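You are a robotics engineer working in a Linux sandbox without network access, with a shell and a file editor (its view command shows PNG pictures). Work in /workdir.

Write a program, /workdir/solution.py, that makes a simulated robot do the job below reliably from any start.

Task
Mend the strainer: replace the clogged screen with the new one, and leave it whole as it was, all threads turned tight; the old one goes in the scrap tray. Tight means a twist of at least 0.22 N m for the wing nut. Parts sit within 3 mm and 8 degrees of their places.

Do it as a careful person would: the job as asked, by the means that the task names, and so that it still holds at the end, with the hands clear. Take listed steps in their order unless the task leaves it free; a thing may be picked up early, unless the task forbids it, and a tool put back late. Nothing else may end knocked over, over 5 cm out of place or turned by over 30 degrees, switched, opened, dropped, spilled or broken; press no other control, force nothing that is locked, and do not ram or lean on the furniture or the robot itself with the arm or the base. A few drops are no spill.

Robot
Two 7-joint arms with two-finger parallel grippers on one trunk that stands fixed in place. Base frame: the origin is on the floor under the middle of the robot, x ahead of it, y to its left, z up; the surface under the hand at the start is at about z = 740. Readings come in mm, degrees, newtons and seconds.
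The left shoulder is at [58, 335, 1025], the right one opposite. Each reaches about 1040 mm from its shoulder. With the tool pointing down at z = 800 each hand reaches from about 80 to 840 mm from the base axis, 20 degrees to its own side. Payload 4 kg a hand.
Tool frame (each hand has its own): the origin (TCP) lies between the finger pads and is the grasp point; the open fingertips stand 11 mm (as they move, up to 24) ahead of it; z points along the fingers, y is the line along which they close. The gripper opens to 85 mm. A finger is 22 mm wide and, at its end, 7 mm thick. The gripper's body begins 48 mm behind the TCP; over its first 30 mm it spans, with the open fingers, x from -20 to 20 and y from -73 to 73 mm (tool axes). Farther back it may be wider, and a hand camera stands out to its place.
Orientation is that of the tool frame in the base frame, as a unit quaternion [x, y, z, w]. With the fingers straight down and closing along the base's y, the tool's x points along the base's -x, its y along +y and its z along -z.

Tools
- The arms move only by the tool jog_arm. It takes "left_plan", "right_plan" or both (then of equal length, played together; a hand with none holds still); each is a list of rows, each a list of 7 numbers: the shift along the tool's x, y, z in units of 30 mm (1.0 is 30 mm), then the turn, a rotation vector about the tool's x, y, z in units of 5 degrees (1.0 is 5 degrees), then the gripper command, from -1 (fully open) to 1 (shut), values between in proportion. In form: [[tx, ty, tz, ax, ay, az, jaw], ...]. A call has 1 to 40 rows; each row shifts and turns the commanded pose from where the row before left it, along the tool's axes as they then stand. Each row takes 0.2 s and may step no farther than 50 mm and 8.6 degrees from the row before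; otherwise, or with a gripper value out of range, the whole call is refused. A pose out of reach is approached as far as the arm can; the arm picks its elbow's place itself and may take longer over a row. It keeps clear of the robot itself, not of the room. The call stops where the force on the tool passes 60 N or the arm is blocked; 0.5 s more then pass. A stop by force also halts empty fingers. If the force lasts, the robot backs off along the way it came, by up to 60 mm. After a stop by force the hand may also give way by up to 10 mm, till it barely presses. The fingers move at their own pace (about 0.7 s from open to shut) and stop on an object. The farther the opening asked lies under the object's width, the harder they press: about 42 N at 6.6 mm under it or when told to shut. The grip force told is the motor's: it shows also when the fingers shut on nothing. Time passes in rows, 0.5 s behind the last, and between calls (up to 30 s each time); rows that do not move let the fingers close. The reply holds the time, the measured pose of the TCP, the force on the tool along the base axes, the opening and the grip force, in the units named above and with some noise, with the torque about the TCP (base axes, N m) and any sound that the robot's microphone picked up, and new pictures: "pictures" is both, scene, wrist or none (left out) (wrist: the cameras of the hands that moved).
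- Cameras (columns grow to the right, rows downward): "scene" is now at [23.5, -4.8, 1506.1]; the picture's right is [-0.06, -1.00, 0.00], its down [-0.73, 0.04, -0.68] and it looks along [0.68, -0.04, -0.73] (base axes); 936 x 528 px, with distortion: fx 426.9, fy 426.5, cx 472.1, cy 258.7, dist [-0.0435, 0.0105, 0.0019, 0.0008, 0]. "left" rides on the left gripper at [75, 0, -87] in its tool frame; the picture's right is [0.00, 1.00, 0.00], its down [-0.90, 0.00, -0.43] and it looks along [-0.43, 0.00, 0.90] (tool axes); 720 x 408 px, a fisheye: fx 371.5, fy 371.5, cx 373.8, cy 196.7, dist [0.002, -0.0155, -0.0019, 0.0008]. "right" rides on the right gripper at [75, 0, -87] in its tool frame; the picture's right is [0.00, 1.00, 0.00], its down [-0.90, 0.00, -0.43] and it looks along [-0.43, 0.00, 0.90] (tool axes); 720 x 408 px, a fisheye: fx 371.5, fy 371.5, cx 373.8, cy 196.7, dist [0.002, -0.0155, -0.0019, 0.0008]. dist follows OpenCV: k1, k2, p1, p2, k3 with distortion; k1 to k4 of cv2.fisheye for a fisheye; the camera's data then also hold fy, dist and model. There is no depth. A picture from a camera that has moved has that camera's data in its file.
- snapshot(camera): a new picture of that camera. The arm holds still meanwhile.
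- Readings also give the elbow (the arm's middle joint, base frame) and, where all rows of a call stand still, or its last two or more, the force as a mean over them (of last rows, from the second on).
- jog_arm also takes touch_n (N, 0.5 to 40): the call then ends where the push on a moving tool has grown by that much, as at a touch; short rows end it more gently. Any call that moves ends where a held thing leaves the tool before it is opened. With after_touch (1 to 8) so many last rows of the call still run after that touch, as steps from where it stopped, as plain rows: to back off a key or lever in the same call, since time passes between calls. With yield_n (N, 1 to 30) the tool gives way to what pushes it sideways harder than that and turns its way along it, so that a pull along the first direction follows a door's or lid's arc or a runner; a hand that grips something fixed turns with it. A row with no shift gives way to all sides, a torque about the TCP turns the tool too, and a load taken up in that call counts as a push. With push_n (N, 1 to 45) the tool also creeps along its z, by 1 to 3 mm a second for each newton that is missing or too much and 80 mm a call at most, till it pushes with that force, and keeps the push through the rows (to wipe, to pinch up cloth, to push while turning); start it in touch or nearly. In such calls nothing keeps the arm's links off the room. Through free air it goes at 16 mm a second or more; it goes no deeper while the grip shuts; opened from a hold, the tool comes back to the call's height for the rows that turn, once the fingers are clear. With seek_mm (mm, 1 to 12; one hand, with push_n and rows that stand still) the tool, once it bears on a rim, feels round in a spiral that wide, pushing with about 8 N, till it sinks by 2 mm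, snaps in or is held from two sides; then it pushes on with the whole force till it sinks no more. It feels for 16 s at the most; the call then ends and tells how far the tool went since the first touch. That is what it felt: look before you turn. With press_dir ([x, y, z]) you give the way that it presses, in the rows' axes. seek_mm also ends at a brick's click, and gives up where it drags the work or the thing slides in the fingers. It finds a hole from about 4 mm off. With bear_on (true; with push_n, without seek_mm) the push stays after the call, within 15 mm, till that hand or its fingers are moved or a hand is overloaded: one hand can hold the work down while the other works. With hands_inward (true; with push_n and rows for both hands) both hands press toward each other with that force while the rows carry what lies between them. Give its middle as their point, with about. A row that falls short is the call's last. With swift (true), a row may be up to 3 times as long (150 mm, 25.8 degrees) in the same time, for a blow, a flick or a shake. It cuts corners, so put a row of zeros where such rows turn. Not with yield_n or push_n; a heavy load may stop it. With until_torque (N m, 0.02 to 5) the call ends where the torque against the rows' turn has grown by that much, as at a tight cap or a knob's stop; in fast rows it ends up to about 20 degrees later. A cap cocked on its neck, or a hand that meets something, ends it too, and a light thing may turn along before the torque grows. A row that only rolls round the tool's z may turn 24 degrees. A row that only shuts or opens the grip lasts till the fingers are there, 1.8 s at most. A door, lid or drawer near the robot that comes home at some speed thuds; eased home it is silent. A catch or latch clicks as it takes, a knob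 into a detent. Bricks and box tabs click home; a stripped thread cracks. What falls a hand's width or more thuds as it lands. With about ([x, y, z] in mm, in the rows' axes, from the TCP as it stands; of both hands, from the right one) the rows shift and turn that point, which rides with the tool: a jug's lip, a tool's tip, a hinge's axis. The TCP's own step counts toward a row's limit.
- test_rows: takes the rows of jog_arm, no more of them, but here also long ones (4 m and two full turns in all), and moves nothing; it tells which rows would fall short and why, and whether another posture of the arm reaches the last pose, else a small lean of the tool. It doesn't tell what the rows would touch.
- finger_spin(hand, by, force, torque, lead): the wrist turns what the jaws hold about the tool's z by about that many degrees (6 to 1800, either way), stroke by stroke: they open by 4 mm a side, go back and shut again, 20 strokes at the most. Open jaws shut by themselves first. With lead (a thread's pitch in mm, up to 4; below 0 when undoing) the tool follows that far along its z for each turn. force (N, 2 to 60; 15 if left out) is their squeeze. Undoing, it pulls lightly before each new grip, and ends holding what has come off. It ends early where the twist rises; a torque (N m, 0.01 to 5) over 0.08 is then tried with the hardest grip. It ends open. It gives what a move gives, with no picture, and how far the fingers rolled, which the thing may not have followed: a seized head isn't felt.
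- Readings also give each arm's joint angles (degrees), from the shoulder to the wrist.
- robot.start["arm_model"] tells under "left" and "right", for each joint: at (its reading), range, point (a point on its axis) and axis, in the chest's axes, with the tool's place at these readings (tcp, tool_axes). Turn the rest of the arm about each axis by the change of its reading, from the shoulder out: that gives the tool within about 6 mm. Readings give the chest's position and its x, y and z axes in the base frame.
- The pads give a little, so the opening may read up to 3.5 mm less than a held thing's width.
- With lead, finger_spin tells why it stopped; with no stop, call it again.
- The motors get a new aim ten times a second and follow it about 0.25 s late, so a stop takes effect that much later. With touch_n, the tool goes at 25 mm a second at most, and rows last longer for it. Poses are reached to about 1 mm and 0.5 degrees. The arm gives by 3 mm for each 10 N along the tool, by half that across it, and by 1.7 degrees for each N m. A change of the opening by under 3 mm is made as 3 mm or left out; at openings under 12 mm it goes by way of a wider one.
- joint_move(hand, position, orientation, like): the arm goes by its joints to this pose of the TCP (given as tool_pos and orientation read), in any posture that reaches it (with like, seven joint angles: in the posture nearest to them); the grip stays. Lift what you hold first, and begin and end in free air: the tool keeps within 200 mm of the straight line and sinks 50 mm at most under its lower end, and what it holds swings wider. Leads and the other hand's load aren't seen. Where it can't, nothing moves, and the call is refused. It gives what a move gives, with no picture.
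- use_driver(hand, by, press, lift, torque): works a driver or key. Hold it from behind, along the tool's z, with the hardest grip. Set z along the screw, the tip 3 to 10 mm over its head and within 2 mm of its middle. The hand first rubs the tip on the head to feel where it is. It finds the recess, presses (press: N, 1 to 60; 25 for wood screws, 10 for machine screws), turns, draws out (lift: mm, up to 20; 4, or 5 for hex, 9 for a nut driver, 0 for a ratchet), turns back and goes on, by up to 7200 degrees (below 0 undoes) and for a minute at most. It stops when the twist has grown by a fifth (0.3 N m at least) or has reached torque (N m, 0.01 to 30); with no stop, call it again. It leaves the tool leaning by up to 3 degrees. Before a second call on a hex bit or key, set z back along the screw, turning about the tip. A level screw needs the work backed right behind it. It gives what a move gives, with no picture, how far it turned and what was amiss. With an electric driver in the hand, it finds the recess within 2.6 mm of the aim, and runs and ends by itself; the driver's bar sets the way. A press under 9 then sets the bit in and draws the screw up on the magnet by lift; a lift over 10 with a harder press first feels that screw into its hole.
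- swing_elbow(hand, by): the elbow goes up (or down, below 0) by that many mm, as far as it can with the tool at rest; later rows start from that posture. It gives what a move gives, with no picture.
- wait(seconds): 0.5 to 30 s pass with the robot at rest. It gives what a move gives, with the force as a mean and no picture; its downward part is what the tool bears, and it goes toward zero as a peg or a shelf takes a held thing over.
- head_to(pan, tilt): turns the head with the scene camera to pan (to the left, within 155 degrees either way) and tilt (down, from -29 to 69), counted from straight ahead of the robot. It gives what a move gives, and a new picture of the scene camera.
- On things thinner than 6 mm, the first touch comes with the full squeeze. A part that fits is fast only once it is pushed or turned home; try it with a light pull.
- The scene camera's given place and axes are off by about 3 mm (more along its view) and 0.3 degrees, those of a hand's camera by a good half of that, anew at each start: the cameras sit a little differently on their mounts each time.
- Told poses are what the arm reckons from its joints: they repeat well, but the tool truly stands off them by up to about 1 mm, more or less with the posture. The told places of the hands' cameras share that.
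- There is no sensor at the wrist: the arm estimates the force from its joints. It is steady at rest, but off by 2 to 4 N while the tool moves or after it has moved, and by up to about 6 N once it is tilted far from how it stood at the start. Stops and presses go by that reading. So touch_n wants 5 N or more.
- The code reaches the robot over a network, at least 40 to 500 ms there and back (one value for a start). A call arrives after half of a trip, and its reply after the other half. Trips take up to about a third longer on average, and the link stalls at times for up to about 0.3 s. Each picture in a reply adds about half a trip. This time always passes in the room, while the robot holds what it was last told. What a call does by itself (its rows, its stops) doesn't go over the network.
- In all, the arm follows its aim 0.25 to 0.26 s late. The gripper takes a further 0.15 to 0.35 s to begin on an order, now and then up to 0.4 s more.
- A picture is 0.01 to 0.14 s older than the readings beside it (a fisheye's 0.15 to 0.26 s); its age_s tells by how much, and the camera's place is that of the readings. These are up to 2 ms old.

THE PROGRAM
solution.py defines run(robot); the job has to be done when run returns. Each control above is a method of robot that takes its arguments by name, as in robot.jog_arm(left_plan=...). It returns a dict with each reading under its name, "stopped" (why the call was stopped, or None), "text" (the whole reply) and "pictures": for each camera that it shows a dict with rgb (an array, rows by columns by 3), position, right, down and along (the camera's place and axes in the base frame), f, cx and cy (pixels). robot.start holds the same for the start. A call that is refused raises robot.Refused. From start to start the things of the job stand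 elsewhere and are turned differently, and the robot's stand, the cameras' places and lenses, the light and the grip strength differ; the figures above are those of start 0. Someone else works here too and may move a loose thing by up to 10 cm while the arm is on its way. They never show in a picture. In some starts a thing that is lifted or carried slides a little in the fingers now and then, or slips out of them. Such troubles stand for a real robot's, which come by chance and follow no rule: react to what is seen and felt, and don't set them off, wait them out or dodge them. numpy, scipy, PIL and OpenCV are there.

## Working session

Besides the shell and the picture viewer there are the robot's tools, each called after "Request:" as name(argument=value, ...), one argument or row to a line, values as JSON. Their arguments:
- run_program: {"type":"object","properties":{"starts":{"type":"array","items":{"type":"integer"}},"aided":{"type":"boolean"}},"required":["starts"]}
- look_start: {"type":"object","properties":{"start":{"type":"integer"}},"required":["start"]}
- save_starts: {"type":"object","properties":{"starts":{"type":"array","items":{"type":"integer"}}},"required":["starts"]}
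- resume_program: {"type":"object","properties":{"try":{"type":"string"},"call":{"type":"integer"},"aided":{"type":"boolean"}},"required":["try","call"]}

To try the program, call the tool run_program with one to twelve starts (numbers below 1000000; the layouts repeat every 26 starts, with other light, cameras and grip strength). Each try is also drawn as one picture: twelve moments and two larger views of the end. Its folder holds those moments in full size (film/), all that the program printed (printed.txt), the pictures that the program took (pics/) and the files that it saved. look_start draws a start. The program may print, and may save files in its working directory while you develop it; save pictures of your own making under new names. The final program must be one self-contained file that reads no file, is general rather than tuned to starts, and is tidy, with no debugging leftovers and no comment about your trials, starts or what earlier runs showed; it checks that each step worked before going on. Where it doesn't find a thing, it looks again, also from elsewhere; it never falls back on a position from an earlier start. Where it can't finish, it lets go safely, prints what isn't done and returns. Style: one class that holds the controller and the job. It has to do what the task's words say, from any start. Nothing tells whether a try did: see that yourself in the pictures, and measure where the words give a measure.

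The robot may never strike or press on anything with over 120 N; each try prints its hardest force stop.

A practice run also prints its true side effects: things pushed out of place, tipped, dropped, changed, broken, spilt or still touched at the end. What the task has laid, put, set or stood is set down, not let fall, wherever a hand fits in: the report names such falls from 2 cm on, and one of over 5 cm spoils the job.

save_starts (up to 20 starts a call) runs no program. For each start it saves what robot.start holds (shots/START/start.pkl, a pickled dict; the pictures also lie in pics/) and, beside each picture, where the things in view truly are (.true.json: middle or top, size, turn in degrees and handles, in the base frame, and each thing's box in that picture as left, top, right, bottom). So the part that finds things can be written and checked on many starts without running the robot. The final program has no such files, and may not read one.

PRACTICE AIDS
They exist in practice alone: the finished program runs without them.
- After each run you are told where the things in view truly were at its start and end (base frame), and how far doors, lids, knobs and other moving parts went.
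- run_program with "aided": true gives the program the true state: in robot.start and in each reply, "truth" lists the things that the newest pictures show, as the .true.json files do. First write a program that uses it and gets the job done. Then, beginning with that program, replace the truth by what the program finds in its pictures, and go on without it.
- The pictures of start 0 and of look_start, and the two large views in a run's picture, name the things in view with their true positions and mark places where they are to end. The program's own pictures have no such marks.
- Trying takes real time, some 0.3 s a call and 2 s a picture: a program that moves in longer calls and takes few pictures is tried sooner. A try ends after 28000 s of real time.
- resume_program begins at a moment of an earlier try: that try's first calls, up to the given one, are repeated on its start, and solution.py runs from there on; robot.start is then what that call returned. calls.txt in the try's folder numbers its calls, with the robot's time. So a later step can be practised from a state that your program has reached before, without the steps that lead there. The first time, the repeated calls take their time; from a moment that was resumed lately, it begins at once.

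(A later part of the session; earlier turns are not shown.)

View /workdir/runs/041_start191/film.png

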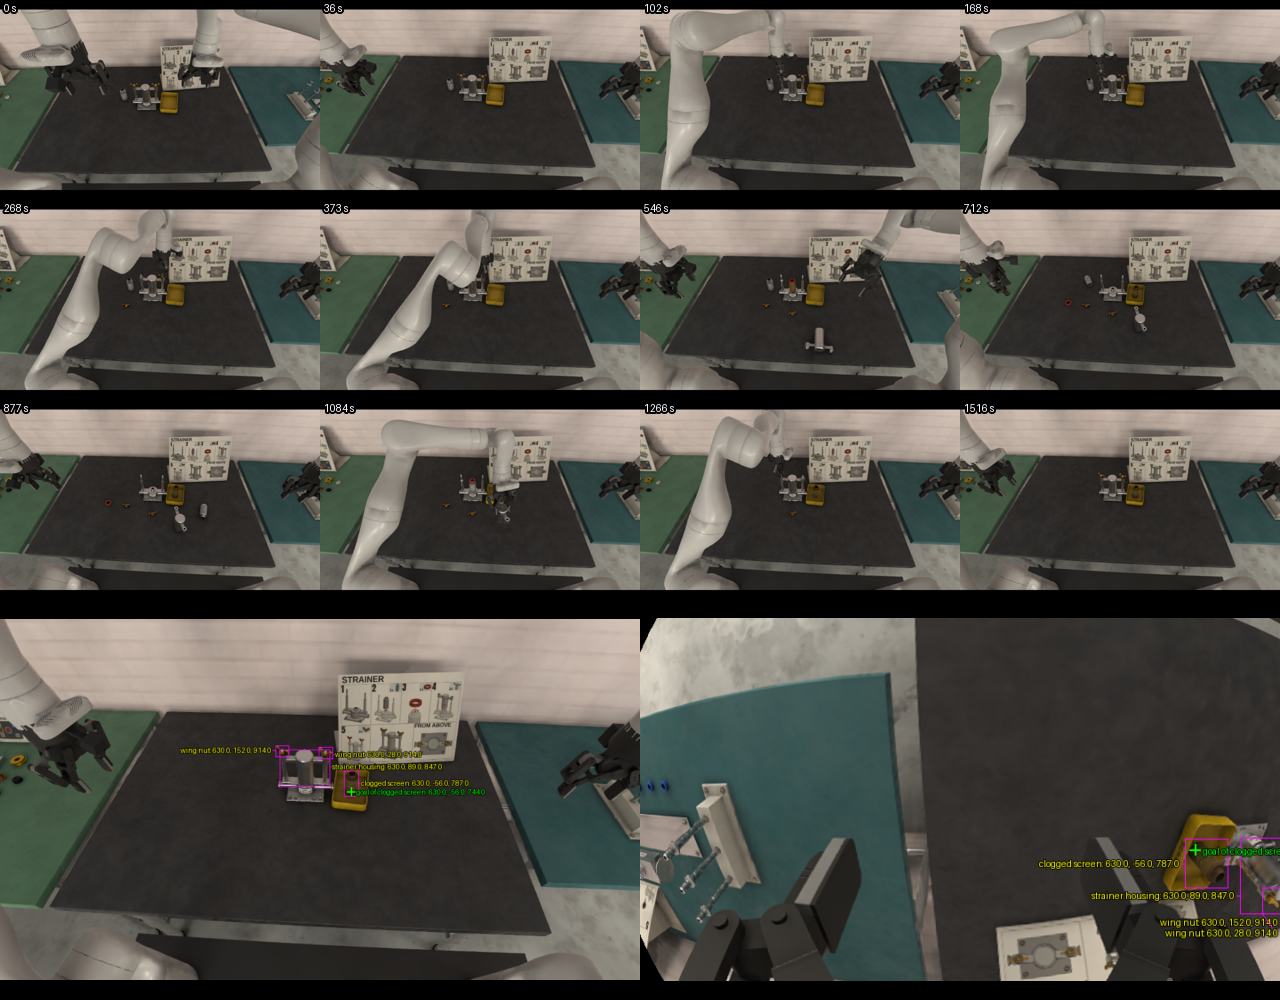

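View /workdir/runs/041_start195/film.png

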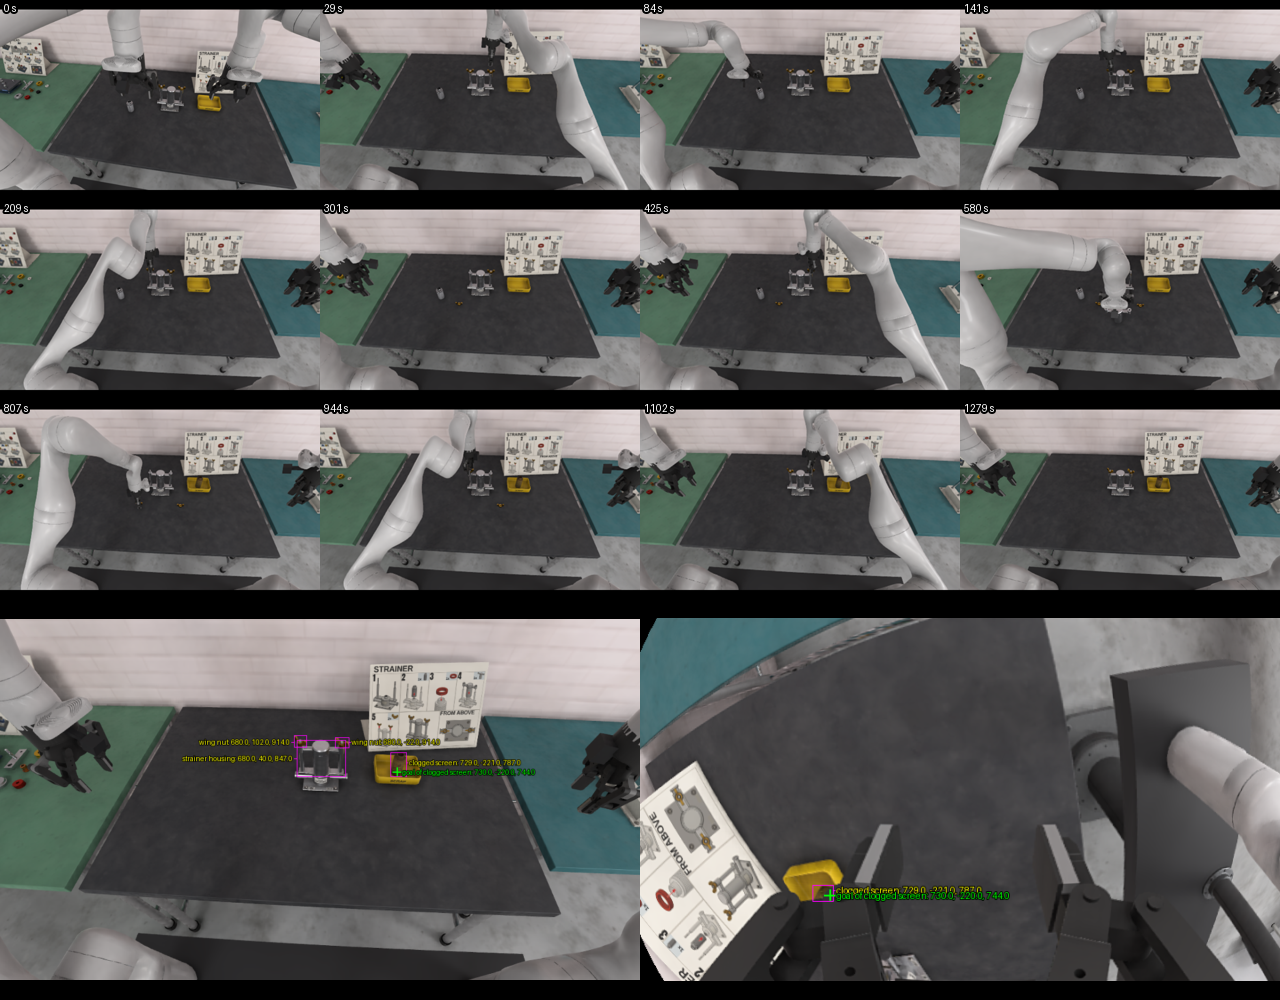

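```bash
cd /workdir; R=runs/041_start195; ls $R; ls $R/pics | grep png | tr '\n' ' '; cat $R/printed.txt; head -c 600 $R/pics/040_*.json; cat dev/mont.py
```

```text
calls.txt
film
film.png
pics
printed.txt
solution.py
000_left.png 000_right.png 000_scene.png 004_left.png 008_right.png 009_scene.png 011_scene.png 012_scene.png 015_right.png 017_right.png 022_left.png 024_left.png 027_scene.png 028_scene.png 031_left.png 033_left.png 042_left.png 050_left.png 056_left.png 063_left.png 069_left.png 077_left.png 083_left.png 089_left.png 095_left.png 103_left.png 109_left.png 116_left.png 122_left.png 135_left.png 142_right.png 150_right.png 156_right.png 162_right.png 168_right.png 176_right.png 181_right.png 188_right.png 194_right.png 200_right.png 206_right.png 212_right.png 217_right.png 231_right.png 235_left.png 238_left.png 245_left.png 251_scene.png 254_left.png 256_left.png 261_left.png 264_left.png 275_left.png 279_right.png 282_right.png 286_right.png 294_right.png 298_left.png 303_left.png 307_left.png 313_left.png 316_left.png 320_left.png 324_left.png 330_left.png 332_left.png 338_left.png 344_left.png 351_left.png 353_left.png 358_left.png 366_left.png 373_left.png 376_left.png 381_left.png 387_left.png 396_left.png 405_left.png 411_left.png 417_left.png 423_left.png 429_left.png 436_left.png 442_left.png 447_left.png 454_left.png 459_left.png 462_right.png 465_right.png 470_right.png 475_right.png 480_right.png 487_right.png 493_right.png 502_right.png 509_right.png 514_right.png 520_right.png 525_right.png 533_right.png 540_right.png 545_right.png 550_right.png 556_right.png 562_right.png 566_left.png 571_left.png 576_right.png 581_right.png Trouble with the housing: something is in its way.
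import sys, cv2, numpy as np
# usage: mont.py out cols scale [r] [crop=x0,y0,x1,y1] files...
out=sys.argv[1]; cols=int(sys.argv[2]); sc=float(sys.argv[3]); a=sys.argv[4:]
rot=False; crop=None; gam=1
while a and (a[0]=='r' or a[0].startswith(('crop=','g='))):
    if a[0]=='r': rot=True
    elif a[0].startswith('g='): gam=float(a[0][2:])
    else: crop=[int(v) for v in a[0][5:].split(',')]
    a=a[1:]
ims=[]
for f in a:
    im=cv2.imread(f)
    if crop: im=im[crop[1]:crop[3],crop[0]:crop[2]]
    if rot: im=im[::-1,::-1]
    if gam!=1: im=(255*(im/255.)**gam).astype(np.uint8)
    im=cv2.resize(im,None,fx=sc,fy=sc,interpolation=cv2.INTER_CUBIC if sc>1 else cv2.INTER_AREA)
    cv2.putText(im,'/'.join(f.split('/')[-3::2])[-28:],(4,14),0,0.45,(0,255,0),1)
    ims.append(im)
h=max(i.shape[0] for i in ims); w=max(i.shape[1] for i in ims)
W=np.zeros((h*((len(ims)+cols-1)//cols),w*cols,3),np.uint8)
for k,i in enumerate(ims): W[(k//cols)*h:(k//cols)*h+i.shape[0],(k%cols)*w:(k%cols)*w+i.shape[1]]=i
cv2.imwrite(out,W)head: cannot open 'runs/041_start195/pics/040_*.json' for reading: No such file or directory
```

```bash
cd /workdir; R=runs/041_start195/pics; python3 dev/mont.py v/a.png 2 0.9 $R/238_left.png $R/245_left.png $R/251_scene.png $R/254_left.png; sed -n '238,252p' runs/041_start195/calls.txt | tr '\n' ';'
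cat > dev/ringview.py <<'E'
import glob,sys,cv2,numpy as np
out=[]
for run in sorted(glob.glob(f'/workdir/runs/{sys.argv[1]}_*')):
    best=None
    for f in sorted(glob.glob(run+'/pics/*_left.png')+glob.glob(run+'/pics/*_right.png'),key=lambda f:int(f.split('/')[-1].split('_')[0])):
        im=cv2.imread(f)[60:380,230:520].astype(int); red=(im[...,2]>1.7*im[...,1])&(im[...,2]>70)&(abs(im[...,1]-im[...,0])<0.25*im[...,2])
        if red.sum()>2500: best=f
    out.append(best)
print(*out)
E
python3 dev/mont.py v/b.png 4 0.9 crop=180,40,580,400 $(python3 dev/ringview.py 041)
```

```text
238 640.5 s snapshot;239 645.5 s jog_arm;240 651.1 s jog_arm;241 651.4 s snapshot;242 652.6 s jog_arm;243 656.4 s jog_arm;244 656.6 s snapshot;245 659.0 s jog_arm;246 660.8 s jog_arm;247 667.1 s jog_arm;248 667.4 s snapshot;249 668.8 s jog_arm;250 674.1 s jog_arm;251 675.2 s jog_arm;252 676.4 s jog_arm;
```

View /workdir/v/a.png

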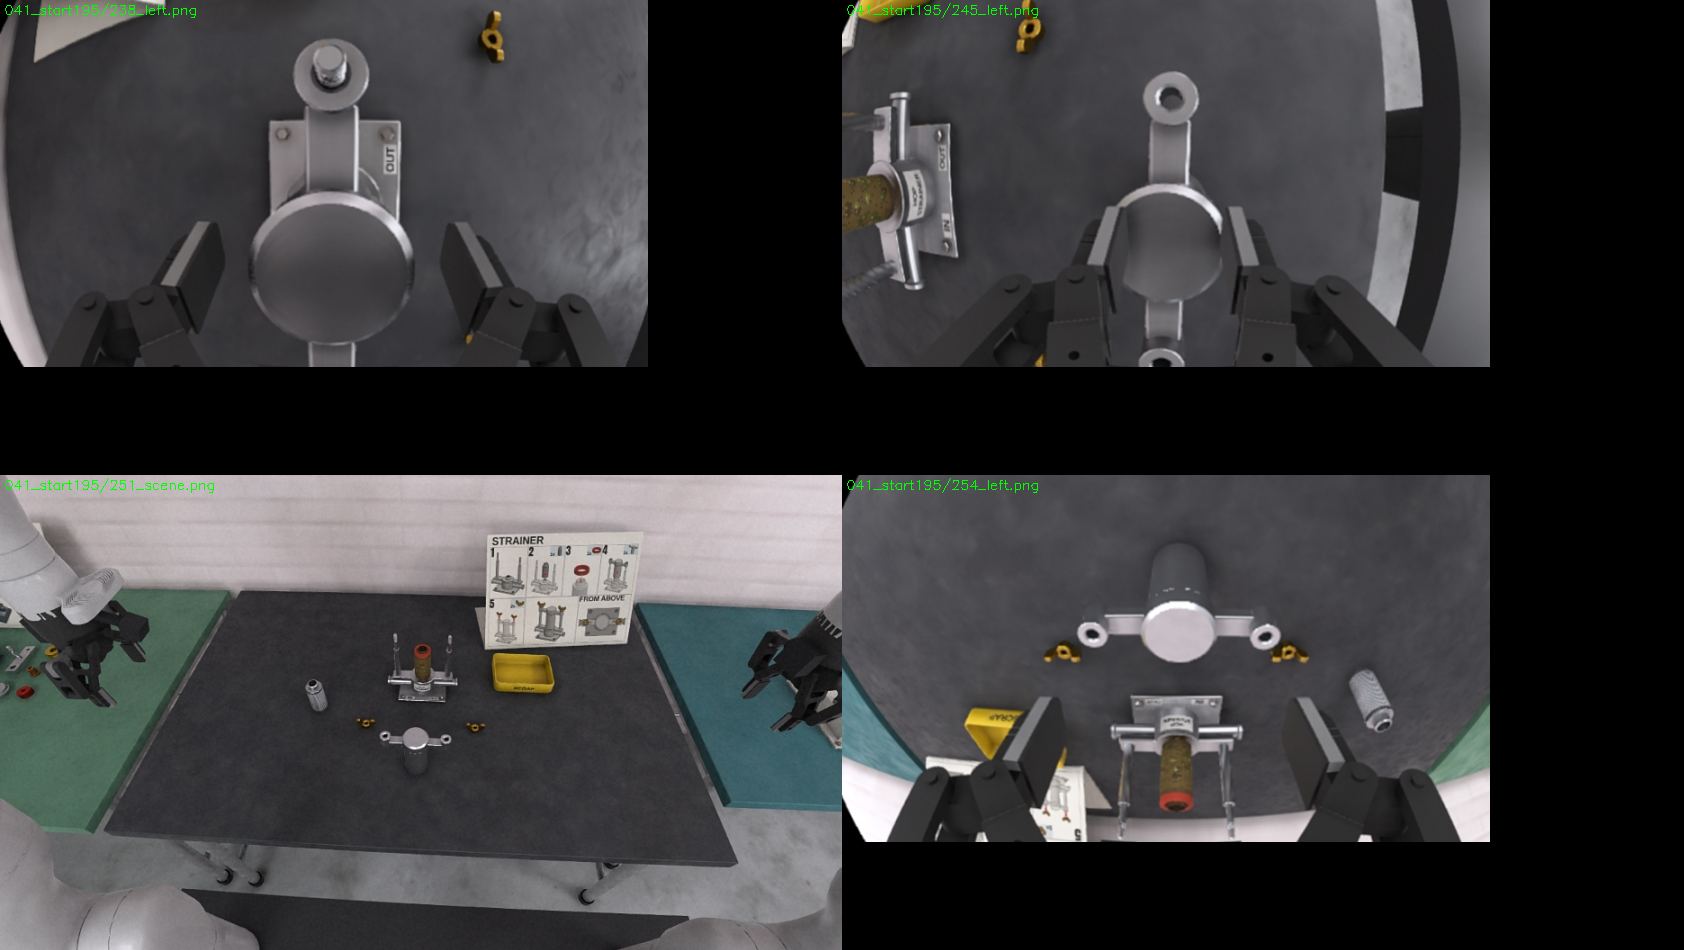

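View /workdir/v/b.png

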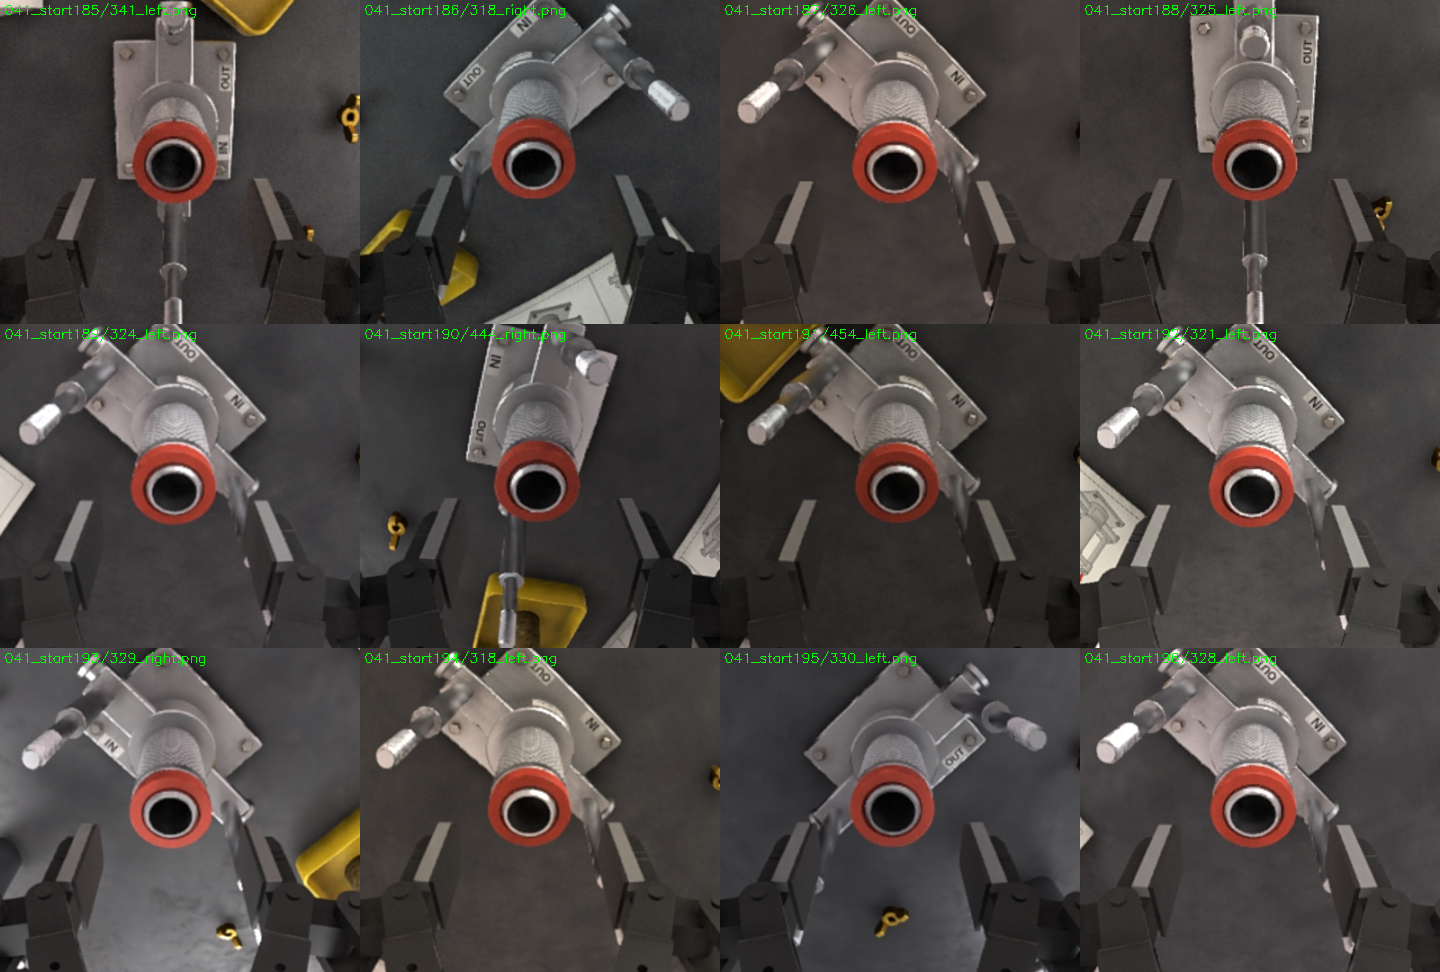

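```bash
cd /workdir; cmp solution.py runs/041_start196/solution.py && echo "same as tried"; grep -l "Not done" runs/041_*/printed.txt; cat runs/041_*/printed.txt | grep -o "the held thing left the tool" | wc -l; grep -nE "^class |^import|^from|print\(" solution.py; grep -nE "^\s*#" solution.py | cut -c1-135
```

```text
same as tried
7
10:import contextlib
11:import itertools
12:from collections import namedtuple
14:import cv2
15:import numpy as np
16:from scipy.spatial.transform import Rotation
544:class StrainerMender:
1428:                print(f"Trouble with the {name}: {trouble}.")
1446:            print(f"Not done: {', '.join(f'{words} the {name}' for words, _, name in steps)}.")
23:# A part's model, in a frame whose origin is the middle of its foot: the tint in which it shows, the tilts at which it
24:# can rest, the least score of a fit that counts, its convex solids, the rims at its top and at its foot, and how far
25:# off its axis the rims can be seen.
31:# The parts
132:# Finding parts in pictures
351:# The hand. A pose is x, y, z of the TCP, then yaw (never wrapped), pitch and roll in degrees.
366:# A grip: where on the part the pads meet it and how far the fingertips pass that point, the openings before and in the
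367:# grip, the width then read, how far the part is lifted to come free and to be carried, and the force of a touch.
380:# Grips on a part that has fallen or is hard to get at, each with its angles to the part's x axis.
392:# The height of each part's centre of mass, and the lean from which it settles upright.
396:# The job
568:    # Moving the hand in use
725:    # Seeing
953:    # Choosing grips and places
1099:    # Picking and placing
1295:    # The wing nuts
1365:    # The job
```

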